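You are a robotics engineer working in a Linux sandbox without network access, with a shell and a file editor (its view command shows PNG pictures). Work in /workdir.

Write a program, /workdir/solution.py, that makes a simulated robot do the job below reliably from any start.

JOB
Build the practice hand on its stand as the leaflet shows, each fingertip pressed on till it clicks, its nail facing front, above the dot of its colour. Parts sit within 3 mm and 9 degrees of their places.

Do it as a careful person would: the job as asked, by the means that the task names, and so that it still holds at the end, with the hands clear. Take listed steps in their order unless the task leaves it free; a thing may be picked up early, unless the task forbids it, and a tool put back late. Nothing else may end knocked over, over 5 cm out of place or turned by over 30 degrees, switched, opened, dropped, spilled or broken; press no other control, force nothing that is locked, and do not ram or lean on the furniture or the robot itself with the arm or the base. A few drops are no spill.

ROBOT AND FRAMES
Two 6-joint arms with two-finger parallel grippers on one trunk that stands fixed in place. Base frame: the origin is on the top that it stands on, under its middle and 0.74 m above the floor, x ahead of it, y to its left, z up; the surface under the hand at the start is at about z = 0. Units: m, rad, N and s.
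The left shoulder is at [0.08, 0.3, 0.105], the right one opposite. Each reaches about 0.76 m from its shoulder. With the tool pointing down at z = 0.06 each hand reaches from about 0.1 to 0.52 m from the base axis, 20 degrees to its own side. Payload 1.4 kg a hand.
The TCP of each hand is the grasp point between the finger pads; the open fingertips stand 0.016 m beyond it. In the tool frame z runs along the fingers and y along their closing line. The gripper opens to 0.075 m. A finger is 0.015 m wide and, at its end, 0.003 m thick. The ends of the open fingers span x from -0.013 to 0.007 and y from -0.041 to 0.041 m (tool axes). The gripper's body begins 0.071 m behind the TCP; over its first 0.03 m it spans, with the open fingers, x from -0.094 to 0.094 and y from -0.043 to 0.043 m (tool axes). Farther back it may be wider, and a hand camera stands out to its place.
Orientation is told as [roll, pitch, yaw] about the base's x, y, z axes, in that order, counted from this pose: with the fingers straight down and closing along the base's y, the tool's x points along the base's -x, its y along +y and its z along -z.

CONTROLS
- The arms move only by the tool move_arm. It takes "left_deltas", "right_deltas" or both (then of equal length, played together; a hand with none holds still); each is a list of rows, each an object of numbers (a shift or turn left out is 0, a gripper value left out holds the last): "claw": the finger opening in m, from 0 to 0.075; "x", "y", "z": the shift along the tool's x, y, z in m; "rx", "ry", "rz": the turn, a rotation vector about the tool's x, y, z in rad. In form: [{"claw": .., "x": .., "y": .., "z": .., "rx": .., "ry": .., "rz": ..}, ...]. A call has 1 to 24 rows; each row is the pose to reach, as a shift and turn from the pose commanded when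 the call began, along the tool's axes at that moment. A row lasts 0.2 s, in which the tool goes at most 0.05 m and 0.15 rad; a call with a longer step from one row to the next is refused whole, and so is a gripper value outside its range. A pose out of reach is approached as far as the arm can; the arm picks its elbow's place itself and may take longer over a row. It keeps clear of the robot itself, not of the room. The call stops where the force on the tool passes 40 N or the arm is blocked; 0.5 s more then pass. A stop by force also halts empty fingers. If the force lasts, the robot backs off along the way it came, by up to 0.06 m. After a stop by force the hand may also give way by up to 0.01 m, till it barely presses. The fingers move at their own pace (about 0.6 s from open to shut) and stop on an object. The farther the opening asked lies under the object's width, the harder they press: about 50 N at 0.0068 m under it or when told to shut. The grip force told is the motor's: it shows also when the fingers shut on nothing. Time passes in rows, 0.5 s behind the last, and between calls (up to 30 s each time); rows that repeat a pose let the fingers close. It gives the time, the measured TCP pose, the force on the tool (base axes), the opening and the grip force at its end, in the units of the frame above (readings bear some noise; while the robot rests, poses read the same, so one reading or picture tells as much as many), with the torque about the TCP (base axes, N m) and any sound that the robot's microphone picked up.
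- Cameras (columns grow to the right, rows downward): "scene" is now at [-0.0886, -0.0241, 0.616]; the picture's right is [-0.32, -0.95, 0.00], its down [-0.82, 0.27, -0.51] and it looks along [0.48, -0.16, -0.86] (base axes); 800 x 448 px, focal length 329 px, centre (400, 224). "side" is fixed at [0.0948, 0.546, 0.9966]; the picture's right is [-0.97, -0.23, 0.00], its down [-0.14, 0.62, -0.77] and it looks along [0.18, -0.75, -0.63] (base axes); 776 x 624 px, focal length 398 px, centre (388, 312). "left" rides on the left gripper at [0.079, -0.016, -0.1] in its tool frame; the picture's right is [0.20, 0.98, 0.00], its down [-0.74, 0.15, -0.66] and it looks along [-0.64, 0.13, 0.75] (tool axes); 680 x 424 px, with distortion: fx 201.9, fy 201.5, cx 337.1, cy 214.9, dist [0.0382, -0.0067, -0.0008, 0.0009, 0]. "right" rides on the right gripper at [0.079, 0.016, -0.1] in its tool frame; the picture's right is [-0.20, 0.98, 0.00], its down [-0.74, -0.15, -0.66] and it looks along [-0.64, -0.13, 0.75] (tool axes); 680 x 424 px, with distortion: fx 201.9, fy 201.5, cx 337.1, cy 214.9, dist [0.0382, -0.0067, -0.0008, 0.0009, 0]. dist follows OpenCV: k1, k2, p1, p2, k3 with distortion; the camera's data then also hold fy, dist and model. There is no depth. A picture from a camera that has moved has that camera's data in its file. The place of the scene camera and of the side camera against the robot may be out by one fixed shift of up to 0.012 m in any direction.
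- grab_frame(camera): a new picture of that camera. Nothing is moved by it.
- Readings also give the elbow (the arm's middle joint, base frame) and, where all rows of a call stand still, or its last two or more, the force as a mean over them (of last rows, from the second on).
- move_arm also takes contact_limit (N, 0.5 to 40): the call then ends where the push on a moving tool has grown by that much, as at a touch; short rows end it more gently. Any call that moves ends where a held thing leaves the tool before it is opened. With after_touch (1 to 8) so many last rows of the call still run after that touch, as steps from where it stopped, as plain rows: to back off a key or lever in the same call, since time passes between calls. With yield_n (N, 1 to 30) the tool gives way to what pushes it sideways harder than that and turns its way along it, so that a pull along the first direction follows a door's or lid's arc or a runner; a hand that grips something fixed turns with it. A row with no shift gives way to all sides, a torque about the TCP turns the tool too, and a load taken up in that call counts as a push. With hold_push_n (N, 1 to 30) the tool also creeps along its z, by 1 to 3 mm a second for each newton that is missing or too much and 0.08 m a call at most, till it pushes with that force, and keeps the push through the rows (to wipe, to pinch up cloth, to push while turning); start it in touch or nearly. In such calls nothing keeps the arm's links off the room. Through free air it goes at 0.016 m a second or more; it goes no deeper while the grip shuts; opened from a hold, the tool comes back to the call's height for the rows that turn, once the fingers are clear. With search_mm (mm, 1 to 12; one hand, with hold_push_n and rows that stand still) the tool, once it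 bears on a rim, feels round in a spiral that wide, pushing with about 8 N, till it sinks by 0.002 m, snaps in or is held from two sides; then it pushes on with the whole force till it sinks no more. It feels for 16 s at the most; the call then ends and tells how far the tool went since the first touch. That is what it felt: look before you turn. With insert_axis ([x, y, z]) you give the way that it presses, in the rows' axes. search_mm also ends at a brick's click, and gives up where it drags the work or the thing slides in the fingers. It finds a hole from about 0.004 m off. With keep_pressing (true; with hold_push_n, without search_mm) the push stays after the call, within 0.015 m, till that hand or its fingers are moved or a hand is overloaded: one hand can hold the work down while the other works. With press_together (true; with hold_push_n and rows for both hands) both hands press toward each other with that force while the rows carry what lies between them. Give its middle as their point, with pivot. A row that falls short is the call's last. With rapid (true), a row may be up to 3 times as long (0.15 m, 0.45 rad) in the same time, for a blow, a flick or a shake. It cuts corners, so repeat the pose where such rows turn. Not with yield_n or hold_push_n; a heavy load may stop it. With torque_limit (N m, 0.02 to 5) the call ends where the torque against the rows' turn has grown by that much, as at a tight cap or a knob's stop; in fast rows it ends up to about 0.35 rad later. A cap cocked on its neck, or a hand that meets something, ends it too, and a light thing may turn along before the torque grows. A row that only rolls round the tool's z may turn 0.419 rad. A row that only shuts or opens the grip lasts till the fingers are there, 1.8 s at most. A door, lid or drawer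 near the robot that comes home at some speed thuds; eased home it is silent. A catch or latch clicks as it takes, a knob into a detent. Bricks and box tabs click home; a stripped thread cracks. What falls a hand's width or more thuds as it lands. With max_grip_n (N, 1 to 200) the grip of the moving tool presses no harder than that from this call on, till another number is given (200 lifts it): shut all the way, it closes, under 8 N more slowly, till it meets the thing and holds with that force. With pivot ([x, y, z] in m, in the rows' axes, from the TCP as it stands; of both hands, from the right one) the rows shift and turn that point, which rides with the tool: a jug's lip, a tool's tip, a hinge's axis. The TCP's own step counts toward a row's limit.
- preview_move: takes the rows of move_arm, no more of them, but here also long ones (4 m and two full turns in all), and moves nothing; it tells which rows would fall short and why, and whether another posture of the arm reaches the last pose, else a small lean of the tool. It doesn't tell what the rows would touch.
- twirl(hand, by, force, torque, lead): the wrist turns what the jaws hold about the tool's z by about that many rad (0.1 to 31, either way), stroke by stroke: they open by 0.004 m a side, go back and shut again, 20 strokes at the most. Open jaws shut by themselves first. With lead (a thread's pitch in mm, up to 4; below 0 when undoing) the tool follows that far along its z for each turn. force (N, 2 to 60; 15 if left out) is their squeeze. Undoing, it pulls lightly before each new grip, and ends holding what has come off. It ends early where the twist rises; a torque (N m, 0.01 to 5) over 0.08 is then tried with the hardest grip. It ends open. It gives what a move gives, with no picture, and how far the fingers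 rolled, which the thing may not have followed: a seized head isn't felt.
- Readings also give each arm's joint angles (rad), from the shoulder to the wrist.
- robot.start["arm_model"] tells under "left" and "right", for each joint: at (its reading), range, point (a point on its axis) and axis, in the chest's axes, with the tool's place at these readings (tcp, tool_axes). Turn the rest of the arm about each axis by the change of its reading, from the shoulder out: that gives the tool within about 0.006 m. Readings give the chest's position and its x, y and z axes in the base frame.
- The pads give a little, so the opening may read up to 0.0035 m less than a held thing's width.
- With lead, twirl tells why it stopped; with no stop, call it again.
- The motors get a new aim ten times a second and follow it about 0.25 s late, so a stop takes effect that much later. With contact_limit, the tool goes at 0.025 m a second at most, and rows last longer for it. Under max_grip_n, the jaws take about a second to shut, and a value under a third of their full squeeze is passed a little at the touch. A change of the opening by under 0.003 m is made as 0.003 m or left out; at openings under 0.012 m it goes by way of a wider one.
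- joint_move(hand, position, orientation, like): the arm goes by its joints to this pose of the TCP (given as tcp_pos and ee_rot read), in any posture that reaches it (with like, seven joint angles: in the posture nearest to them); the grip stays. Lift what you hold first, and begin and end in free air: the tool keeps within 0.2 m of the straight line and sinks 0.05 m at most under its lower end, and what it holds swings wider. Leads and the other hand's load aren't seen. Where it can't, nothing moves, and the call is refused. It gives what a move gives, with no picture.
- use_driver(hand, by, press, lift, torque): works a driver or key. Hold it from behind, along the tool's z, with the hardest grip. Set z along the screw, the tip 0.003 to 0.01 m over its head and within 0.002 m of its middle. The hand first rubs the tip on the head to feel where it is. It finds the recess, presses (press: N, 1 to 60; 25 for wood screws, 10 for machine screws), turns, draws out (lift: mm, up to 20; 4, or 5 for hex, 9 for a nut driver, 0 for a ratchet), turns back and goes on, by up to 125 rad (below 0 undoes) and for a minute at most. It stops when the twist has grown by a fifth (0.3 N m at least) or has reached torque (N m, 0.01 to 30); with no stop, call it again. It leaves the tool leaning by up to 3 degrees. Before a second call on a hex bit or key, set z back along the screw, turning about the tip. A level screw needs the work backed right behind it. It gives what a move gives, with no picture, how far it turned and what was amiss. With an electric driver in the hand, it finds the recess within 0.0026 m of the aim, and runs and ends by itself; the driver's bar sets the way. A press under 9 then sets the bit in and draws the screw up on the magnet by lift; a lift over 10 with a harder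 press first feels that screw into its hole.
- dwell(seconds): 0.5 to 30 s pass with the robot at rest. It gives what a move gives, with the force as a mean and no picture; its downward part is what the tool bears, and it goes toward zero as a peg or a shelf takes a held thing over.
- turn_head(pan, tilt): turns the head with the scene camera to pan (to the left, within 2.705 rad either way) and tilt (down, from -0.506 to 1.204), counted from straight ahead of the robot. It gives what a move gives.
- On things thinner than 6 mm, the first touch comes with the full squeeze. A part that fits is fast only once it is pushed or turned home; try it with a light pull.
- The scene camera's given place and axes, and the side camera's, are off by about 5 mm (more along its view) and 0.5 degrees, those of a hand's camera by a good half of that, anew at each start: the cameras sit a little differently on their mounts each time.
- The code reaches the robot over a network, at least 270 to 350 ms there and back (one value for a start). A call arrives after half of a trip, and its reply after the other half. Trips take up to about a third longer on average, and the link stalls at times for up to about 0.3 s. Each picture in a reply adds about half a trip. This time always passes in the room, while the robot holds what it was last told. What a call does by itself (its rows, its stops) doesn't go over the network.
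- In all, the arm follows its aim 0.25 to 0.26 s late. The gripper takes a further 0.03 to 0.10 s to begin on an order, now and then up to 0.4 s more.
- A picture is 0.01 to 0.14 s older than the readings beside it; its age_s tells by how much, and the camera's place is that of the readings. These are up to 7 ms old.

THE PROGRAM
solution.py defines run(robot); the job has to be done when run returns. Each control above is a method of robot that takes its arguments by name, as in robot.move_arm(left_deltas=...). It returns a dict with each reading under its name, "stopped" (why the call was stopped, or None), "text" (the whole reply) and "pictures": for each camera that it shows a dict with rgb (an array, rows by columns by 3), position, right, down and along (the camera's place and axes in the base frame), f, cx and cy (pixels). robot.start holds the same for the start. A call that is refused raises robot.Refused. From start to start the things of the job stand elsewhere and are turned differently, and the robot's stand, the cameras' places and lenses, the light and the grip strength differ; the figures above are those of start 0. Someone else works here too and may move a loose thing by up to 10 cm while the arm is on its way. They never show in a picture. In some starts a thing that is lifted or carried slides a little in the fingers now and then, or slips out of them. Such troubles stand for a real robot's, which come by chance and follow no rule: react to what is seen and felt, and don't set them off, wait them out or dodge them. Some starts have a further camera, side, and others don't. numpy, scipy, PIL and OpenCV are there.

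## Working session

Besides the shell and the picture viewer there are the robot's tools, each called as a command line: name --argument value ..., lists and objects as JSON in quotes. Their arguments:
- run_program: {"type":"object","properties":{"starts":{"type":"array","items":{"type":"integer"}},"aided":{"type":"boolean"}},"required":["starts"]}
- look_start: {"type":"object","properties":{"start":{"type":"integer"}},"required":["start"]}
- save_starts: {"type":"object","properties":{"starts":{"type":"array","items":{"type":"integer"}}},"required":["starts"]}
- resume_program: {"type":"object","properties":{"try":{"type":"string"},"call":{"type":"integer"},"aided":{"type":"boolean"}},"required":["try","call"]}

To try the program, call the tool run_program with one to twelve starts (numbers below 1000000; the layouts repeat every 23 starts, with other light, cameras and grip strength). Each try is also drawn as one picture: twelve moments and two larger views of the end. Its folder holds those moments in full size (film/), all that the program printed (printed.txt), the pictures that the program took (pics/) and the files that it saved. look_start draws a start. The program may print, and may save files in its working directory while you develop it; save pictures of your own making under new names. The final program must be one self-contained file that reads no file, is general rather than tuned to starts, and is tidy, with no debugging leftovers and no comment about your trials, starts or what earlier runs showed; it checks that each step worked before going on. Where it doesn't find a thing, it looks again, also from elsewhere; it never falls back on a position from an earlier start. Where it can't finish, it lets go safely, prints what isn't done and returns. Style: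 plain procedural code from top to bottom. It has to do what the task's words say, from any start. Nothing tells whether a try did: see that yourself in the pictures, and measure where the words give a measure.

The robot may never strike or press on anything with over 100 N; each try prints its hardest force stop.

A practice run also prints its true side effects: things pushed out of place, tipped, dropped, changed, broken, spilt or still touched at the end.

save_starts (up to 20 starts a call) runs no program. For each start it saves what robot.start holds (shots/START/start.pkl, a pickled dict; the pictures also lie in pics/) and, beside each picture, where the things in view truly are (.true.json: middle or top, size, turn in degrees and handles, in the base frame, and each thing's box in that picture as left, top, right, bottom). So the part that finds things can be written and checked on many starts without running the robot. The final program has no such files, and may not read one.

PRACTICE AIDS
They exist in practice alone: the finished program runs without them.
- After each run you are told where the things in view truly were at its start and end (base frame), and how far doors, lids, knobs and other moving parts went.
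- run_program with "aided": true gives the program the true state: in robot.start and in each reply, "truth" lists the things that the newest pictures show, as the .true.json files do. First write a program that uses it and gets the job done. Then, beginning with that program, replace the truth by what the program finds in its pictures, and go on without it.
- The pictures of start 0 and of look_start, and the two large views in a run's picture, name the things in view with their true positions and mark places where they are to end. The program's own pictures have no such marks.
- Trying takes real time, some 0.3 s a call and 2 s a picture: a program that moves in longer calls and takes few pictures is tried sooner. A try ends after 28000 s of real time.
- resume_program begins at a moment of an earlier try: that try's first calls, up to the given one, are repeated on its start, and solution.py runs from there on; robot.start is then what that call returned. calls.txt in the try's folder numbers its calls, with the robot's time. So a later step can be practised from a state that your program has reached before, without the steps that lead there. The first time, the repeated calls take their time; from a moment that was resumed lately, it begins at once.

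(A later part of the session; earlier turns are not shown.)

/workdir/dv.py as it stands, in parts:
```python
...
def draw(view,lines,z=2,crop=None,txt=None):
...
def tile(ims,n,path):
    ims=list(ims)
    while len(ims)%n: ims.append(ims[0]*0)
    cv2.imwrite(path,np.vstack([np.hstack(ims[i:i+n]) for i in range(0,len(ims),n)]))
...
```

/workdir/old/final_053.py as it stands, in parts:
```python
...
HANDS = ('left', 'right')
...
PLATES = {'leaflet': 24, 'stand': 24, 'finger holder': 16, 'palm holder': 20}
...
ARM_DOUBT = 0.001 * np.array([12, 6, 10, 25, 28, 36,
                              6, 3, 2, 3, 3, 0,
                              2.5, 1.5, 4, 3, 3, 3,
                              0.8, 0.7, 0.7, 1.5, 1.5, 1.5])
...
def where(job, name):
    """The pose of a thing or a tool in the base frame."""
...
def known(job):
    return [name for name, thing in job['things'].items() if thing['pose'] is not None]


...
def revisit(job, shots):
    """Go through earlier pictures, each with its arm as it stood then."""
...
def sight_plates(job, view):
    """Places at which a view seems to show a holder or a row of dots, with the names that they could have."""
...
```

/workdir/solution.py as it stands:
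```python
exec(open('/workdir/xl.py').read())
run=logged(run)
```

run_program --starts '[315,314,310,300,311,316,317,318]'

```text
start 315: the program ran to its end; ended at 1481 s after 655 calls; force stops 0; side effects: none; picture: runs/055_start315/film.png
truly, at the start (base frame, m): hand stand middle [0.428, -0.238, 0.012], turned -159.0 degrees; practice little finger middle [0.113, -0.124, 0.033], turned 137.0 degrees; wrist piece middle [0.637, -0.324, 0.019], turned 103.0 degrees; palm piece middle [0.476, -0.489, 0.055], turned 137.0 degrees; practice finger middle [0.17, -0.177, 0.041], turned 137.0 degrees; practice long finger middle [0.084, -0.098, 0.047], turned 137.0 degrees; practice finger middle [0.055, -0.072, 0.041], turned 137.0 degrees; practice thumb middle [0.141, -0.151, 0.031], turned 137.0 degrees; blue fingertip middle [0.209, -0.077, 0.034], turned 137.0 degrees; teal fingertip middle [0.123, 0.002, 0.034], turned 137.0 degrees; yellow fingertip middle [0.238, -0.104, 0.034], turned 137.0 degrees; pink fingertip middle [0.152, -0.024, 0.034], turned 137.0 degrees; red fingertip middle [0.181, -0.051, 0.034], turned 137.0 degrees; palm holder middle [0.51, -0.453, 0.01], turned 137.0 degrees; practice hand leaflet middle [0.255, -0.541, 0.133], turned 136.0 degrees; wax warmer middle [0.521, -0.203, -0.156], turned 135.0 degrees
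truly, at the end (base frame, m): hand stand middle [0.428, -0.238, 0.012], turned -159.0 degrees; practice little finger middle [0.462, -0.233, 0.163], turned 21.0 degrees; wrist piece middle [0.431, -0.245, 0.037], turned -159.0 degrees; palm piece middle [0.419, -0.25, 0.097], turned -159.0 degrees; practice finger middle [0.441, -0.241, 0.171], turned -159.0 degrees; practice long finger middle [0.421, -0.249, 0.177], turned 21.0 degrees; practice finger middle [0.401, -0.257, 0.171], turned 21.0 degrees; practice thumb middle [0.375, -0.267, 0.129], turned 21.0 degrees; blue fingertip middle [0.462, -0.233, 0.2], turned -158.0 degrees; teal fingertip middle [0.441, -0.241, 0.216], turned -157.0 degrees; yellow fingertip middle [0.421, -0.249, 0.229], turned -157.0 degrees; pink fingertip middle [0.401, -0.256, 0.216], turned -159.0 degrees; red fingertip middle [0.375, -0.267, 0.164], turned -158.0 degrees; practice hand leaflet middle [0.255, -0.541, 0.133], turned 136.0 degrees

start 314: the program ran to its end; ended at 1861 s after 874 calls; force stops 0; side effects: none; picture: runs/055_start314/film.png
truly, at the start (base frame, m): hand stand middle [0.347, -0.246, 0.012], turned -31.0 degrees; practice little finger middle [0.12, -0.127, 0.033], turned 135.0 degrees; wrist piece middle [0.661, -0.376, 0.031], turned 99.0 degrees; palm piece middle [0.517, -0.506, 0.055], turned 146.0 degrees; practice finger middle [0.175, -0.182, 0.041], turned 135.0 degrees; practice long finger middle [0.093, -0.1, 0.047], turned 135.0 degrees; practice finger middle [0.065, -0.072, 0.041], turned 135.0 degrees; practice thumb middle [0.163, 0.076, 0.027], turned 44.0 degrees; blue fingertip middle [0.219, -0.084, 0.034], turned 135.0 degrees; teal fingertip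 middle [0.136, -0.001, 0.034], turned 135.0 degrees; yellow fingertip middle [0.246, -0.111, 0.034], turned 135.0 degrees; pink fingertip middle [0.164, -0.029, 0.034], turned 135.0 degrees; red fingertip middle [0.191, -0.056, 0.034], turned 135.0 degrees; palm holder middle [0.546, -0.466, 0.01], turned 146.0 degrees; practice hand leaflet middle [0.255, -0.565, 0.133], turned 135.0 degrees; finger holder middle [0.156, -0.092, 0.012], turned 135.0 degrees
truly, at the end (base frame, m): hand stand middle [0.346, -0.246, 0.012], turned -31.0 degrees; practice little finger middle [0.321, -0.222, 0.163], turned 149.0 degrees; wrist piece middle [0.35, -0.239, 0.037], turned 149.0 degrees; palm piece middle [0.361, -0.246, 0.097], turned -31.0 degrees; practice finger middle [0.34, -0.233, 0.171], turned 149.0 degrees; practice long finger middle [0.359, -0.245, 0.177], turned -31.0 degrees; practice finger middle [0.378, -0.256, 0.171], turned -31.0 degrees; practice thumb middle [0.402, -0.271, 0.129], turned -31.0 degrees; blue fingertip middle [0.321, -0.223, 0.201], turned -30.0 degrees; teal fingertip middle [0.34, -0.234, 0.216], turned -31.0 degrees; yellow fingertip middle [0.359, -0.245, 0.228], turned -30.0 degrees; pink fingertip middle [0.378, -0.256, 0.216], turned -30.0 degrees; red fingertip middle [0.402, -0.271, 0.165], turned -34.0 degrees; practice hand leaflet middle [0.255, -0.565, 0.133], turned 135.0 degrees

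start 310: the program ran to its end; ended at 1644 s after 718 calls; force stops 0; side effects: none; picture: runs/055_start310/film.png
truly, at the start (base frame, m): hand stand middle [0.208, 0.058, 0.012], turned 32.0 degrees; practice little finger middle [0.305, -0.225, 0.033], turned -90.0 degrees; wrist piece middle [0.154, 0.179, 0.031], turned 4.0 degrees; palm piece middle [0.324, 0.306, 0.055], turned -81.0 degrees; practice finger middle [0.305, -0.147, 0.041], turned -90.0 degrees; practice long finger middle [0.305, -0.264, 0.047], turned -90.0 degrees; practice finger middle [0.305, -0.303, 0.041], turned -90.0 degrees; practice thumb middle [0.39, -0.184, 0.027], turned 150.0 degrees; blue fingertip middle [0.205, -0.186, 0.034], turned -90.0 degrees; teal fingertip middle [0.219, -0.317, 0.024], turned -82.0 degrees; yellow fingertip middle [0.205, -0.147, 0.034], turned -90.0 degrees; pink fingertip middle [0.205, -0.264, 0.034], turned -90.0 degrees; red fingertip middle [0.205, -0.225, 0.034], turned -90.0 degrees; palm holder middle [0.274, 0.299, 0.01], turned -81.0 degrees; practice hand leaflet middle [0.525, 0.14, 0.133], turned -90.0 degrees; finger holder middle [0.255, -0.225, 0.012], turned -90.0 degrees
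truly, at the end (base frame, m): hand stand middle [0.208, 0.058, 0.012], turned 32.0 degrees; practice little finger middle [0.175, 0.047, 0.163], turned -148.0 degrees; wrist piece middle [0.204, 0.065, 0.037], turned -148.0 degrees; palm piece middle [0.215, 0.071, 0.097], turned 32.0 degrees; practice finger middle [0.194, 0.058, 0.171], turned -148.0 degrees; practice long finger middle [0.213, 0.07, 0.177], turned -148.0 degrees; practice finger middle [0.232, 0.081, 0.171], turned 32.0 degrees; practice thumb middle [0.255, 0.096, 0.129], turned -147.0 degrees; blue fingertip middle [0.175, 0.047, 0.2], turned 34.0 degrees; teal fingertip middle [0.194, 0.057, 0.216], turned 38.0 degrees; yellow fingertip middle [0.213, 0.07, 0.228], turned 34.0 degrees; pink fingertip middle [0.232, 0.081, 0.216], turned 32.0 degrees; red fingertip middle [0.255, 0.096, 0.165], turned 31.0 degrees; purple t-shirt middle [0.399, -0.556, 0.046], its own corners (two of the hem, then the upper outer ends) [[0.497, -0.599, 0.002], [0.465, -0.58, 0.002], [0.495, -0.517, 0.031], [0.494, -0.53, 0.004]], the middle of its top edge [0.34, -0.535, 0.079], 12% lying open
truly, parts that move: nail drill bit turns from 0 (shut) to 360 (open) degrees: -0 at the start, -0 to -0 on the way, -0 at the end

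start 300: the program ran to its end; ended at 1589 s after 703 calls; force stops 0; side effects: none; picture: runs/055_start300/film.png
truly, at the start (base frame, m): hand stand middle [0.139, 0.06, 0.012], turned 4.0 degrees; practice little finger middle [0.321, -0.217, 0.033], turned -87.0 degrees; wrist piece middle [0.228, 0.294, 0.033], turned -96.0 degrees; palm piece middle [0.333, 0.283, 0.055], turned -96.0 degrees; practice finger middle [0.316, -0.139, 0.041], turned -87.0 degrees; practice long finger middle [0.323, -0.256, 0.047], turned -87.0 degrees; practice finger middle [0.326, -0.295, 0.041], turned -87.0 degrees; blue fingertip middle [0.218, -0.184, 0.034], turned -87.0 degrees; yellow fingertip middle [0.216, -0.145, 0.034], turned -87.0 degrees; pink fingertip middle [0.223, -0.262, 0.034], turned -87.0 degrees; red fingertip middle [0.221, -0.223, 0.034], turned -87.0 degrees; palm holder middle [0.283, 0.289, 0.01], turned -96.0 degrees; finger holder middle [0.271, -0.22, 0.012], turned -87.0 degrees; practice hand leaflet middle [0.525, 0.14, 0.133], turned -90.0 degrees; buffer block middle [0.608, -0.3, 0.023], turned -110.0 degrees; purple t-shirt middle [0.399, -0.556, 0.046], its own corners (two of the hem, then the upper outer ends) [[0.497, -0.599, 0.002], [0.465, -0.58, 0.002], [0.495, -0.517, 0.031], [0.494, -0.53, 0.004]], the middle of its top edge [0.34, -0.535, 0.079], 12% lying open
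truly, at the end (base frame, m): hand stand middle [0.139, 0.06, 0.012], turned 4.0 degrees; practice little finger middle [0.105, 0.065, 0.163], turned 4.0 degrees; wrist piece middle [0.139, 0.068, 0.037], turned -176.0 degrees; palm piece middle [0.151, 0.068, 0.097], turned 4.0 degrees; practice finger middle [0.127, 0.067, 0.171], turned 4.0 degrees; practice long finger middle [0.149, 0.068, 0.177], turned 4.0 degrees; practice finger middle [0.171, 0.07, 0.171], turned 4.0 degrees; practice thumb middle [0.199, 0.071, 0.129], turned 4.0 degrees; blue fingertip middle [0.105, 0.065, 0.2], turned 2.0 degrees; teal fingertip middle [0.127, 0.066, 0.216], turned 3.0 degrees; yellow fingertip middle [0.149, 0.068, 0.228], turned 4.0 degrees; pink fingertip middle [0.171, 0.069, 0.217], turned 9.0 degrees; red fingertip middle [0.199, 0.071, 0.165], turned 2.0 degrees; purple t-shirt middle [0.399, -0.556, 0.046], its own corners (two of the hem, then the upper outer ends) [[0.497, -0.599, 0.002], [0.465, -0.58, 0.002], [0.495, -0.517, 0.031], [0.494, -0.53, 0.004]], the middle of its top edge [0.34, -0.535, 0.079], 12% lying open
truly, parts that move: nail drill bit turns from 0 (shut) to 360 (open) degrees: -0 at the start, -0 to -0 on the way, -0 at the end

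start 311: the program ran to its end; ended at 1679 s after 737 calls; force stops 0; side effects: none; picture: runs/055_start311/film.png
truly, at the start (base frame, m): hand stand middle [0.408, -0.252, 0.012], turned 24.0 degrees; practice little finger middle [0.12, -0.127, 0.033], turned 135.0 degrees; wrist piece middle [0.618, -0.407, 0.033], turned 165.0 degrees; palm piece middle [0.591, -0.508, 0.055], turned 165.0 degrees; practice finger middle [0.175, -0.182, 0.041], turned 135.0 degrees; practice long finger middle [0.093, -0.1, 0.047], turned 135.0 degrees; practice finger middle [0.065, -0.072, 0.041], turned 135.0 degrees; practice thumb middle [0.04, -0.169, 0.027], turned -23.0 degrees; blue fingertip middle [0.219, -0.084, 0.034], turned 135.0 degrees; teal fingertip middle [0.136, -0.001, 0.034], turned 135.0 degrees; yellow fingertip middle [0.246, -0.111, 0.034], turned 135.0 degrees; pink fingertip middle [0.164, -0.029, 0.034], turned 135.0 degrees; red fingertip middle [0.191, -0.056, 0.034], turned 135.0 degrees; practice hand leaflet middle [0.299, -0.567, 0.133], turned 138.0 degrees; palm holder middle [0.604, -0.46, 0.01], turned 165.0 degrees; finger holder middle [0.156, -0.092, 0.012], turned 135.0 degrees
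truly, at the end (base frame, m): hand stand middle [0.408, -0.252, 0.012], turned 24.0 degrees; practice little finger middle [0.373, -0.258, 0.163], turned 24.0 degrees; wrist piece middle [0.404, -0.245, 0.037], turned -156.0 degrees; palm piece middle [0.415, -0.24, 0.097], turned 24.0 degrees; practice finger middle [0.393, -0.249, 0.171], turned -156.0 degrees; practice long finger middle [0.413, -0.24, 0.177], turned 24.0 degrees; practice finger middle [0.433, -0.231, 0.171], turned 24.0 degrees; practice thumb middle [0.459, -0.22, 0.129], turned -156.0 degrees; blue fingertip middle [0.374, -0.258, 0.201], turned 23.0 degrees; teal fingertip middle [0.393, -0.249, 0.216], turned 25.0 degrees; yellow fingertip middle [0.413, -0.241, 0.228], turned 25.0 degrees; pink fingertip middle [0.434, -0.232, 0.216], turned 26.0 degrees; red fingertip middle [0.459, -0.22, 0.165], turned 25.0 degrees; practice hand leaflet middle [0.299, -0.567, 0.133], turned 138.0 degrees

start 316: the program ran to its end; ended at 1795 s after 746 calls; force stops 0; side effects: none; picture: runs/055_start316/film.png
truly, at the start (base frame, m): hand stand middle [0.403, -0.253, 0.012], turned 156.0 degrees; practice little finger middle [0.12, -0.127, 0.033], turned 135.0 degrees; wrist piece middle [0.604, -0.438, 0.033], turned 139.0 degrees; palm piece middle [0.535, -0.517, 0.055], turned 139.0 degrees; practice finger middle [0.175, -0.182, 0.041], turned 135.0 degrees; practice long finger middle [0.093, -0.1, 0.047], turned 135.0 degrees; practice finger middle [0.065, -0.072, 0.041], turned 135.0 degrees; practice thumb middle [0.058, -0.147, 0.026], turned 167.0 degrees; blue fingertip middle [0.228, -0.074, 0.024], turned -157.0 degrees; teal fingertip middle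 [0.136, -0.001, 0.034], turned 135.0 degrees; yellow fingertip middle [0.275, -0.114, 0.024], turned 90.0 degrees; pink fingertip middle [0.164, -0.029, 0.034], turned 135.0 degrees; red fingertip middle [0.191, -0.056, 0.034], turned 135.0 degrees; palm holder middle [0.568, -0.48, 0.01], turned 139.0 degrees; practice hand leaflet middle [0.266, -0.583, 0.133], turned 141.0 degrees; finger holder middle [0.156, -0.092, 0.012], turned 135.0 degrees
truly, at the end (base frame, m): hand stand middle [0.403, -0.253, 0.012], turned 156.0 degrees; practice little finger middle [0.431, -0.272, 0.163], turned -22.0 degrees; wrist piece middle [0.4, -0.26, 0.037], turned 157.0 degrees; palm piece middle [0.388, -0.256, 0.097], turned 159.0 degrees; practice finger middle [0.41, -0.265, 0.171], turned 158.0 degrees; practice long finger middle [0.39, -0.256, 0.177], turned -21.0 degrees; practice finger middle [0.369, -0.248, 0.171], turned -21.0 degrees; practice thumb middle [0.344, -0.238, 0.129], turned 158.0 degrees; blue fingertip middle [0.432, -0.271, 0.201], turned 156.0 degrees; teal fingertip middle [0.41, -0.264, 0.216], turned 158.0 degrees; yellow fingertip middle [0.39, -0.256, 0.228], turned 157.0 degrees; pink fingertip middle [0.37, -0.248, 0.217], turned 159.0 degrees; red fingertip middle [0.344, -0.238, 0.165], turned 158.0 degrees; practice hand leaflet middle [0.266, -0.583, 0.133], turned 141.0 degrees

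start 317: the program ran to its end; ended at 1864 s after 811 calls; force stops 0; side effects: none; picture: runs/055_start317/film.png
truly, at the start (base frame, m): hand stand middle [0.435, -0.219, 0.012], turned 3.0 degrees; practice little finger middle [0.12, -0.127, 0.033], turned 135.0 degrees; wrist piece middle [0.644, -0.414, 0.033], turned 125.0 degrees; palm piece middle [0.558, -0.474, 0.055], turned 125.0 degrees; practice finger middle [0.175, -0.182, 0.041], turned 135.0 degrees; practice long finger middle [0.093, -0.1, 0.047], turned 135.0 degrees; practice finger middle [0.065, -0.072, 0.041], turned 135.0 degrees; practice thumb middle [0.321, -0.069, 0.027], turned 62.0 degrees; blue fingertip middle [0.219, -0.084, 0.034], turned 135.0 degrees; teal fingertip middle [0.136, -0.001, 0.034], turned 135.0 degrees; yellow fingertip middle [0.246, -0.111, 0.034], turned 135.0 degrees; pink fingertip middle [0.164, -0.029, 0.034], turned 135.0 degrees; red fingertip middle [0.194, -0.043, 0.026], turned -81.0 degrees; practice hand leaflet middle [0.319, -0.517, 0.133], turned 135.0 degrees; palm holder middle [0.6, -0.445, 0.01], turned 125.0 degrees; finger holder middle [0.156, -0.092, 0.012], turned 135.0 degrees
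truly, at the end (base frame, m): hand stand middle [0.435, -0.219, 0.012], turned 3.0 degrees; practice little finger middle [0.4, -0.213, 0.163], turned 3.0 degrees; wrist piece middle [0.434, -0.211, 0.037], turned -177.0 degrees; palm piece middle [0.446, -0.21, 0.097], turned 3.0 degrees; practice finger middle [0.422, -0.212, 0.171], turned 3.0 degrees; practice long finger middle [0.444, -0.21, 0.177], turned 3.0 degrees; practice finger middle [0.466, -0.21, 0.171], turned 3.0 degrees; practice thumb middle [0.494, -0.208, 0.129], turned 3.0 degrees; blue fingertip middle [0.4, -0.214, 0.2], turned 2.0 degrees; teal fingertip middle [0.422, -0.212, 0.216], turned 4.0 degrees; yellow fingertip middle [0.444, -0.21, 0.228], turned 3.0 degrees; pink fingertip middle [0.466, -0.21, 0.216], turned 1.0 degrees; red fingertip middle [0.494, -0.208, 0.165], turned 2.0 degrees; practice hand leaflet middle [0.319, -0.517, 0.133], turned 135.0 degrees

start 318: the program ran to its end; ended at 7253 s after 2880 calls; force stops 0; side effects: none; picture: runs/055_start318/film.png
truly, at the start (base frame, m): hand stand middle [0.269, -0.214, 0.012], turned 143.0 degrees; practice little finger middle [0.355, -0.475, 0.033], turned -90.0 degrees; wrist piece middle [0.178, 0.144, 0.033], turned -98.0 degrees; palm piece middle [0.282, 0.128, 0.055], turned -98.0 degrees; practice finger middle [0.355, -0.397, 0.041], turned -90.0 degrees; practice long finger middle [0.355, -0.514, 0.047], turned -90.0 degrees; practice finger middle [0.355, -0.553, 0.041], turned -90.0 degrees; practice thumb middle [0.441, -0.42, 0.027], turned 160.0 degrees; blue fingertip middle [0.255, -0.436, 0.034], turned -90.0 degrees; teal fingertip middle [0.255, -0.553, 0.034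], turned -90.0 degrees; yellow fingertip middle [0.255, -0.397, 0.034], turned -90.0 degrees; pink fingertip middle [0.255, -0.514, 0.034], turned -90.0 degrees; red fingertip middle [0.255, -0.475, 0.034], turned -90.0 degrees; finger holder middle [0.305, -0.475, 0.012], turned -90.0 degrees; palm holder middle [0.233, 0.136, 0.01], turned -98.0 degrees; practice hand leaflet middle [0.513, 0.013, 0.133], turned -93.0 degrees
truly, at the end (base frame, m): hand stand middle [0.269, -0.214, 0.012], turned 143.0 degrees; practice little finger middle [0.17, 0.083, 0.028], turned -38.0 degrees; wrist piece middle [0.264, -0.22, 0.037], turned 143.0 degrees; palm piece middle [0.254, -0.213, 0.097], turned 143.0 degrees; practice finger middle [0.273, -0.227, 0.171], turned -37.0 degrees; practice long finger middle [0.255, -0.214, 0.177], turned 143.0 degrees; practice finger middle [0.238, -0.201, 0.171], turned -37.0 degrees; practice thumb middle [0.216, -0.184, 0.129], turned 143.0 degrees; blue fingertip middle [0.264, -0.466, 0.023], turned 76.0 degrees; teal fingertip middle [0.255, -0.553, 0.034], turned -90.0 degrees; yellow fingertip middle [0.255, -0.397, 0.034], turned -90.0 degrees; pink fingertip middle [0.255, -0.514, 0.034], turned -90.0 degrees; red fingertip middle [0.216, -0.184, 0.165], turned 142.0 degrees; palm holder middle [0.233, 0.136, 0.01], turned -98.0 degrees; practice hand leaflet middle [0.513, 0.013, 0.133], turned -93.0 degrees; finger holder middle [0.305, -0.475, 0.012], turned -90.0 degrees
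truly, parts that move: nail drill bit turns from 0 (shut) to 360 (open) degrees: -0 at the start, -0 to -0 on the way, -0 at the end
```

```bash
cd /workdir && python3 lg.py 55 318 | cut -c1-900 | head -90
```

```text
## 055_start318 
   TROUBLE RuntimeError('the leaflet, the stand or a holder is not seen') work:131>survey:40 cpu 10 call 36
   miss[wrist, palm, thumb, index finger, long finger, ring finger, little finger, red tip, pink tip, yellow tip, teal tip, blue tip]; miss[wrist, palm, thumb, index finger, long finger, ring finger, little finger, red tip, pink tip, yellow tip, teal tip, blue tip]; ID palm 4/0; ID wrist 4/0; ID ring finger 4/0; ID thumb 4/0; ID None 4; ID little finger 4/180; ID long finger 4/0; ID index finger 4/0; ID pink tip 4/0; ID teal tip 4/0; miss[ring finger, red tip, yellow tip, blue tip]; miss[ring finger, red tip, yellow tip, blue tip]; ID yellow tip 4/0; ID blue tip 4/0; ID None 4; ID ring finger 4/0; ID red tip 4/0; wrist R t20 p180 0.0 
   TROUBLE RuntimeError('the wrist is not where it was') work:135>build:99>move_part:83>move_part:76>grasp:58>come_near:120><lambda>:58>make_sure:23 cpu 197 call 289
   miss[wrist]; miss[wrist]; ID wrist 4/0; wrist R t35 p180 0.0 L2 S! S! S!; palm R t30 p180 0.0 L2 S!; thumb R t20 p180 0.0; little NONE; ring R t30 p90 0.0 S!; index R t30 p-90 0.0 S!; long R t30 p-165 0.0 L26 W15 
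   TROUBLE RuntimeError('the long finger is not held level over its place') work:135>build:99>move_part:83>move_part:79>bring:221>insert:209>land:140 cpu 268 call 706
   TROUBLE RuntimeError('the long finger is not where it was') let_go:249>make_sure:23 cpu 275 call 896
   miss[long finger]; miss[long finger]; ID long finger 4/90; little R t-130 p-90 Nlie > R t55 p90 Nup > R t15 p180 0.0; little R t55 p90 Nup > R t15 p-0 0.0; little R t15 p-0 0.0 L6 W17; long L t90 p-0 0.0; red R t10 p-0 Nup > L t45 p180 0.0; red L t45 p180 0.0 e5.2/5.2 snap 15.5N(3,-1); blue R t5 p-0 Nup > R t25 p-90 0.0; blue R t25 p-90 0.0 L17 
   TROUBLE RuntimeError('the blue tip does not go in') work:135>build:99>move_part:83>move_part:79>bring:221>insert:217 cpu 393 call 1544
   miss[blue tip]; miss[blue tip]; ID blue tip 4/173; blue R t-130 p90 Nlie > R t55 p-90 0.0 S!; blue R t55 p-90 0.0 L5 
   ! call 1728 move_arm None ['heard: thud']
   TROUBLE RuntimeError('the little finger is not where it was') work:135>build:99>move_part:83>move_part:79>bring:221>insert:206>carry_over:113>come_near:120>check:106>make_sure:23 cpu 443 call 1733
   TROUBLE RuntimeError('the blue tip is not where it was') let_go:249>make_sure:23 cpu 445 call 1750
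   miss[little finger, blue tip]; miss[little finger, blue tip]; ID little finger 4/90; ID None 4; ID blue tip 4/83; little NONE; little NONE; shoved little [ 0.369 -0.281  0.032] 
   TROUBLE RuntimeError('the little finger cannot be found or taken yet') work:135>build:103 cpu 515 call 1843
   miss[little finger, blue tip]; miss[little finger, blue tip]; ID little finger 4/90; ID blue tip 4/92; little NONE; little NONE; shoved little [ 0.385 -0.325  0.01 ] 
   TROUBLE RuntimeError('the little finger cannot be found or taken yet') work:135>build:103 cpu 684 call 1916
   miss[little finger]; miss[little finger]; ID little finger 4/89; little R t80 p90 0.0 L15 
   TROUBLE RuntimeError('the little finger is not held level over its place') work:135>build:99>move_part:83>move_part:79>bring:221>insert:209>land:140 cpu 715 call 2206
   miss[little finger]; miss[little finger]; ID None 4; ID little finger 4/89; little NONE; little NONE; shoved little [ 0.317 -0.485  0.027] 
   TROUBLE RuntimeError('the little finger cannot be found or taken yet') work:135>build:103 cpu 946 call 2309
   miss[little finger, pink tip, yellow tip, teal tip, blue tip]; miss[little finger, blue tip]; ID None 4; ID None 4; miss[little finger, blue tip]; miss[little finger, blue tip]; ID little finger 4/89; ID blue tip 4/93; little NONE; little NONE; shoved little [ 0.338 -0.415  0.025] 
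   TROUBLE RuntimeError('the little finger cannot be found or taken yet') work:135>build:103 cpu 1042 call 2445
   miss[little finger, blue tip]; miss[little finger, blue tip]; ID None 4; ID None 4; miss[little finger, blue tip]; miss[little finger, blue tip]; ID None 4; ID little finger 4/89; ID blue tip 4/92; little NONE; little NONE; shoved little [ 0.33  -0.469  0.025] 
   TROUBLE RuntimeError('the little finger cannot be found or taken yet') work:135>build:103 cpu 1134 call 2594
   miss[little finger]; miss[little finger]; ID None 4; ID little finger 4/89; little R t80 p90 0.0 L8 
   TROUBLE RuntimeError('the little finger is not held level over its place') work:135>build:99>move_part:83>move_part:79>bring:221>insert:209>land:140 cpu 1164 call 2796
   miss[little finger]; miss[little finger]; ID little finger 4/89; little NONE; little NONE; shoved little [0.166 0.015 0.026] 
   TROUBLE RuntimeError('the little finger cannot be found or taken yet') work:135>build:103 cpu 1568 call 2880
   END cpu 1568 call 2880
```

```bash
cd /workdir && for s in 300 310 311 314 315 316 317; do python3 lg.py 55 $s | cut -c1-1100; done
```

```text
## 055_start300 miss[thumb]; ID None 4; ID thumb 4/89; wrist L t10 p180 0.0; palm L t15 p-0 0.0; thumb R t90 p90 Nlie > L t55 p90 Nup > L t20 p180 0.0; thumb L t55 p90 Nup > L t20 p180 0.0; thumb L t20 p180 0.0; little R t30 p90 0.0; ring R t30 p90 0.0; index R t30 p90 0.0; long R t30 p90 0.0; red L t35 p-0 0.0 W1 e6.4/6.7 32N(-6,0)
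   TROUBLE RuntimeError('the red tip does not click') work:135>build:99>move_part:83>move_part:84>press:90>press:233 cpu 153 call 405
   miss[]; miss[]; red L t20 p-0 0.0 e4.8/4.6 snap 20N(4,0); blue R t20 p90 0.0 e5.0/4.9 snap 20N(-1,-0); teal R t5 p-0 Nup > R t25 p90 0.0; teal R t25 p90 0.0 e5.8/5.7 snap 23N(-1,-2); pink R t5 p180 Nup > R t25 p90 0.0; pink R t25 p90 0.0 e4.4/4.5 snap 18.5N(0,-1); yellow R t30 p90 0.0 e5.9/5.8 snap 17N(-1,-1); miss[]; BUILT
   END cpu 187 call 703
## 055_start310 miss[wrist, thumb, teal tip]; ID thumb 4/0; ID wrist 4/9; ID None 4; ID teal tip 4/91; wrist L t10 p180 0.0; palm L t10 p180 0.0; thumb R t25 p180 0.0; little R t20 p180 0.0; ring R t25 p180 0.0; index R t30 p-0 0.0; long R t30 p180 0.0; red R t5 p90 Nup > R t30 p-0 0.0; red R t30 p-0 0.0 e5.7/6.8 32N(1,1)
   TROUBLE RuntimeError('the red tip does not click') work:135>build:99>move_part:83>move_part:84>press:90>press:233 cpu 120 call 392
   miss[]; miss[]; red R t60 p90 0.0 e4.0/3.8 snap 15.5N(4,1); blue R t25 p90 0.0 e4.5/4.8 snap 21.5N(-1,-0); teal R t-100 p90 Nlie > L t60 p-90 0.0; teal L t55 p-90 0.0 e4.7/5.3 snap 14N(-2,1); pink R t5 p-0 Nup > L t25 p-90 0.0; pink L t25 p-90 0.0 e6.1/6.1 snap 23N(1,1); yellow R t45 p90 0.0 e6.6/5.9 snap 21.5N(-2,-1); miss[]; BUILT
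   END cpu 161 call 718
## 055_start311 miss[thumb]; ID thumb 4/0; wrist R t40 p180 0.0; palm R t45 p180 Nup > L t10 p180 Nup > R t25 p-0 0.0; palm R t25 p180 Nup > R t10 p-0 0.0; palm R t10 p-0 0.0; thumb L t30 p165 fsock > R t25 p-0 0.0 S! 
   ! call 187 move_arm None ["left hand out of reach, approached as far as the arm can: row 3 (row 3: the arm would meet the robot's body; short by 0.005 m and 0.0 rad)"]
   TROUBLE RuntimeError('the move was stopped (it fell short)') work:135>build:99>move_part:83>move_part:76>grasp:61>follow:92>send:61 cpu 71 call 187
   miss[thumb]; miss[thumb]; ID thumb 4/0; thumb L t30 p-30 fsock > R t25 p180 0.0; thumb R t25 p180 0.0; little R t30 p-0 0.0 L2; ring R t20 p180 0.0 L2; index R t25 p-0 0.0; long R t30 p-0 0.0 L5 W2; red R t20 p-0 0.0 e6.1/5.6 snap 23N(4,-0); blue R t25 p-0 0.0 e5.1/5.1 snap 15.5N(-3,0); teal R t30 p-0 0.0 e5.0/5.0 snap 14N(-2,0); pink R t30 p-0 0.0 e4.8/5.0 snap 15.5N(-2,1); yellow R t30 p-0 0.0 e4.7/4.8 snap 15.5N(-2,1); miss[]; BUILT
   END cpu 168 call 737
## 055_start314 miss[wrist, thumb]; ID thumb 4/0; ID wrist 4/7; wrist R t50 p90 Nup > R t25 p-0 0.0; wrist R t25 p-0 0.0 L14; palm R t35 p180 Nup > R t-40 p100 Nup > R t35 p-0 0.0; palm R t35 p180 Nup > R t-0 p-0 0.0 
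   ! call 300 move_arm stopped in row 6 (right hand): the held thing left the tool; the commanded pose is now the measured one ['stopped in row 6 (right hand): the held thing left the tool; the commanded
   TROUBLE RuntimeError('the move was stopped (stopped in row 6 (right hand): the held thing left the tool; the commanded pose is now the measured one)') work:135>build:99>move_part:83>move_part:79>bring:221>set_down:158>carry_over:113>come_near:118>travel:99>go_
   miss[palm]; miss[palm]; ID palm 4/44; palm R t-20 p180 Nup > R t50 p-0 0.0; palm R t50 p-0 0.0; thumb R t20 p-0 0.0; little R t20 p-90 0.0; ring R t25 p180 0.0; index R t25 p-0 0.0; long R t35 p-0 0.0; red R t15 p-0 0.0 e5.4/5.7 snap 17N(3,0); blue R t5 p-90 Nup > R t35 p-0 0.0; blue R t35 p-0 0.0 e5.1/4.8 snap 12.5N(-1,-0); teal R t40 p-0 0.0 e5.0/4.5 snap 14N(-0,-1); pink R t35 p-0 0.0 e5.9/5.7 snap 23N(-0,-0); yellow R t5 p-90 Nup > R t40 p-0 0.0; yellow R t40 p-0 0.0 L2 e6.2/5.8 snap 20N(-0,-1); miss[]; BUILT
   END cpu 145 call 874
## 055_start315 miss[wrist]; ID wrist 4/95; wrist R t130 p-90 Nlie > R t60 p-90 Nup > R t20 p180 0.0; wrist R t65 p-90 Nup > R t25 p180 0.0 
   TROUBLE RuntimeError('the wrist is not where it was') work:135>build:99>move_part:83>move_part:76>grasp:58>come_near:120><lambda>:58>make_sure:23 cpu 51 call 81
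   miss[wrist]; miss[wrist]; ID wrist 4/94; wrist R t60 p75 Nup > R t30 p-0 0.0; wrist R t30 p-0 0.0 L2 W1; palm R t30 p180 0.0; thumb R t20 p-0 0.0; little R t30 p-0 0.0; ring R t25 p180 0.0; index R t25 p-0 0.0; long R t30 p-0 0.0; red R t15 p180 0.0 e3.9/5.5 snap 17N(2,0); blue R t25 p180 0.0 e5.5/5.3 snap 23N(1,-0); teal R t5 p-90 Nup > R t30 p180 0.0; teal R t30 p180 0.0 e5.6/5.9 snap 24.5N(1,0); pink R t25 p-165 0.0 e6.0/5.9 snap 24.5N(0,0); yellow R t30 p180 0.0 e4.5/4.8 snap 23N(1,-1); miss[]; BUILT
   END cpu 127 call 655
## 055_start316 miss[thumb, yellow tip, blue tip]; ID blue tip 4/82; ID yellow tip 4/92; ID thumb 4/89; wrist R t40 p180 0.0; palm R t40 p180 0.0; thumb L t-80 p-90 Nlie > L t55 p90 Nup > R t20 p180 0.0; thumb L t50 p90 fsock > R t25 p-0 0.0; thumb R t25 p-0 0.0; little R t30 p-0 0.0; ring R t25 p180 0.0; index R t25 p-0 0.0; long R t30 p-0 0.0; red R t15 p180 0.0 e3.7/5.5 snap 20N(3,0); blue NONE; teal R t50 p-90 0.0 W2 e6.2/5.7 snap 24.5N(1,1); pink R t45 p-90 0.0 e6.6/6.1 snap 23N(2,1); yellow R t65 p-90 0.0 L4 e5.3/5.3 snap 20N(0,2); blue NONE; shoved blue [ 0.298 -0.13   0.022] 
   TROUBLE RuntimeError('the blue tip cannot be found or taken yet') work:135>build:103 cpu 224 call 606
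   miss[blue tip]; miss[blue tip]; ID blue tip 4/92; blue R t55 p-90 0.0 L4 e5.1/5.3 snap 12.5N(1,0); miss[]; BUILT
   END cpu 246 call 746
## 055_start317 miss[thumb, red tip]; ID thumb 4/0; ID red tip 4/87; wrist R t55 p180 0.0 W4; palm R t50 p180 Nup > R t10 p-0 0.0; palm R t10 p-0 0.0 
   ! call 162 move_arm stopped in row 6 (right hand): the held thing left the tool; the commanded pose is now the measured one ['stopped in row 6 (right hand): the held thing left the tool; the commanded
   TROUBLE RuntimeError('the move was stopped (stopped in row 6 (right hand): the held thing left the tool; the commanded pose is now the measured one)') work:135>build:99>move_part:83>move_part:79>bring:221>insert:206>carry_over:113>come_near:118>travel:99>go_to
   miss[palm]; miss[palm]; ID palm 4/75; palm R t-80 p-90 wlie > R t25 p-0 0.0; palm L t-5 p-0 wlie > R t40 p-0 0.0 S!; palm L t35 p180 Nup > R t25 p-0 0.0; palm R t25 p-0 0.0 L4 S!; thumb R t25 p180 0.0; little R t30 p-0 0.0; ring R t20 p-0 0.0; index R t30 p-0 0.0; long R t30 p-0 0.0; red L t100 p-90 stud > R t25 p-0 0.0 5N(-4,-2); red R t25 p-0 0.0 e5.8/5.7 snap 21.5N(2,-0); blue R t20 p-0 0.0 e5.3/5.5 snap 23N(-2,-0); teal R t25 p-0 0.0 e5.5/5.8 snap 26N(-1,-0); pink R t30 p-0 0.0 e4.4/4.5 snap 14N(-0,-0); yellow R t30 p-0 0.0 e4.3/4.5 snap 21.5N(-2,-1); miss[]; BUILT
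   END cpu 158 call 811
```

```bash
cd /workdir && export OMP_NUM_THREADS=1 OPENBLAS_NUM_THREADS=1 && cp old/final_053.py solution.py && cat > t68.py <<'EOF'
exec(open('dv.py').read())
run=sys.argv[1]
def show(job):
    for n in PLATES:
        if n in known(job): T=where(job,n); print('    %-14s'%n,T[:3,3],'yaw %.0f'%np.degrees(np.arctan2(T[1,0],T[0,0])))
    for h in HANDS: print('    ',h,(job['arms'][h]['fix'][:18]/np.maximum(ARM_DOUBT[:18],1e-9)).round(1))
for k in (2,3,4,6,9,12,15):
    job,shots=pickle.load(open(f'runs/{run}/survey{k}.pkl','rb')); print('before survey',k); show(job)
job,shots=pickle.load(open(f'runs/{run}/survey1.pkl','rb'))
for s in shots: s['picture']['rgb']=cv2.imdecode(s['picture']['rgb'],1)
ims=[]
for k,v in enumerate(revisit(job,shots)):
    S=sight_plates(job,v); print(k,v['hand'],' | '.join('%s %.2f (%.2f %.2f) %.0f'%(e['names'][-1][:4],e['score'],*e['pose'][:2,3],np.degrees(np.arctan2(e['pose'][1,0],e['pose'][0,0]))) for e in S))
    ims.append(draw(v,[],0.6,None,k))
tile(ims,3,'v/a.png')
EOF
python3 t68.py 055_start318
```

```text
before survey 2
    stand          [ 0.273 -0.218  0.024] yaw 143
    finger holder  [0.239 0.131 0.016] yaw 81
    palm holder    [ 0.307 -0.479  0.02 ] yaw 90
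     left [ 0.4 -0.5 -0.4 -0.6  1.6  1.1  0.1 -0.7 -0.1  1.1 -0.1  0.  -0.2 -1.4 -0.4  1.3 -0.5 -0.3]
     right [ 0.4  1.3  0.4  0.1  1.6 -2.2  0.1  0.9  0.7 -1.7 -0.7  0.   0.1 -0.4 -1.   1.1  0.8  0.5]
before survey 3
    leaflet        [ 0.467 -0.114  0.024] yaw -94
    stand          [ 0.273 -0.217  0.024] yaw 142
    finger holder  [0.242 0.133 0.016] yaw 81
    palm holder    [ 0.306 -0.479  0.02 ] yaw 89
     left [-0.3 -0.7  1.  -1.1  1.5  1.   0.7  0.4 -1.3  0.9 -0.3  0.  -0.3 -1.4 -1.8  0.9 -0.8 -0.4]
     right [ 0.1  1.9 -0.5  0.3  1.7 -2.1  0.   1.4  0.3 -2.7 -2.1  0.   0.5 -0.3 -1.   1.4  0.9  0.4]
before survey 4
    leaflet        [ 0.467 -0.114  0.024] yaw -94
    stand          [ 0.273 -0.217  0.025] yaw 142
    finger holder  [0.242 0.133 0.016] yaw 81
    palm holder    [ 0.305 -0.479  0.019] yaw 89
     left [-0.3 -0.8  0.8 -1.   1.5  1.   0.7  0.3 -1.6  0.4 -0.1  0.  -0.3 -1.5 -1.8  1.  -0.9 -0.5]
     right [-0.   2.  -0.6  0.3  1.7 -2.1  0.   1.4  0.3 -2.4 -2.1  0.   0.5 -0.3 -1.   1.3  0.9  0.4]
before survey 6
    leaflet        [ 0.468 -0.113  0.024] yaw -94
    stand          [ 0.273 -0.217  0.025] yaw 142
    finger holder  [0.242 0.133 0.016] yaw 81
    palm holder    [ 0.305 -0.479  0.019] yaw 89
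     left [-0.3 -0.8  1.3 -1.2  1.5  1.   0.6  0.3 -1.3  0.4 -1.2  0.  -0.5 -1.  -1.7  1.3 -0.6 -0.2]
     right [ 0.   2.1 -0.7  0.3  1.6 -2.1 -0.1  1.3  0.3 -2.5 -2.5  0.   0.4 -0.5 -0.9  1.2  1.1  0.5]
before survey 9
    leaflet        [ 0.467 -0.114  0.024] yaw -94
    stand          [ 0.273 -0.217  0.025] yaw 142
    finger holder  [0.242 0.133 0.016] yaw 81
    palm holder    [ 0.305 -0.479  0.019] yaw 89
     left [-0.4 -0.9  1.5 -1.2  1.5  1.   0.6  0.3 -1.1  0.6 -1.3  0.  -0.5 -1.  -1.7  1.1 -0.6 -0.2]
     right [ 0.   2.1 -0.7  0.3  1.7 -2.1 -0.   1.3  0.2 -2.5 -2.4  0.   0.4 -0.5 -1.   1.1  1.1  0.4]
before survey 12
    leaflet        [ 0.467 -0.114  0.024] yaw -94
    stand          [ 0.273 -0.217  0.025] yaw 142
    finger holder  [ 0.305 -0.479  0.017] yaw -91
    palm holder    [0.242 0.133 0.02 ] yaw -99
     left [-0.4 -0.9  1.5 -1.2  1.5  0.9  0.6  0.3 -1.   0.8 -1.4  0.  -0.5 -1.  -1.7  1.1 -0.5 -0.2]
     right [ 0.   2.1 -0.8  0.3  1.7 -2.1 -0.1  1.4  0.1 -2.1 -2.5  0.   0.4 -0.6 -1.   1.1  1.   0.4]
before survey 15
    leaflet        [ 0.467 -0.115  0.024] yaw -94
    stand          [ 0.272 -0.217  0.025] yaw 142
    finger holder  [ 0.305 -0.479  0.017] yaw -91
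    palm holder    [0.241 0.132 0.02 ] yaw -99
     left [-0.5 -0.6  1.4 -1.3  1.5  0.9  0.6  0.3 -0.7  0.8 -1.5  0.  -0.4 -1.1 -1.6  1.1 -0.6 -0.2]
     right [ 0.   2.2 -0.8  0.3  1.7 -2.1 -0.1  1.4 -0.1 -1.5 -2.6  0.   0.4 -0.6 -1.   1.1  1.   0.4]
0 left palm 0.87 (0.24 0.11) 84 | palm 0.53 (0.35 0.91) 0 | palm 0.44 (0.36 0.11) 0
1 left palm 0.81 (0.22 0.13) 88 | palm 0.47 (0.81 0.24) 92 | palm 0.41 (0.43 0.53) 0
2 left palm 0.77 (0.23 0.15) 84 | palm 0.56 (0.73 0.43) 4 | stan 0.70 (0.27 -0.19) 144
3 left palm 0.65 (0.32 -0.42) 92 | palm 0.47 (0.25 0.17) 176 | stan 0.46 (0.28 -0.18) 144
4 left palm 0.44 (0.84 0.25) 84 | palm 0.43 (0.42 0.69) 0
5 left palm 0.46 (0.37 0.78) 88 | palm 0.41 (0.38 0.60) 0
6 right palm 0.74 (0.34 -0.47) 88 | stan 0.69 (0.31 -0.19) 138
7 right palm 0.58 (0.83 -0.24) 172 | palm 0.52 (0.25 0.18) 80 | palm 0.50 (0.31 -0.45) 88 | stan 0.57 (0.28 -0.18) 138
8 right palm 0.77 (0.26 0.17) 168
9 right palm 0.88 (0.22 0.14) 80
10 right palm 0.87 (0.30 -0.43) 88 | palm 0.66 (0.81 -0.23) 176 | stan 0.59 (0.27 -0.18) 138
11 right palm 0.61 (0.34 -0.47) 88
```

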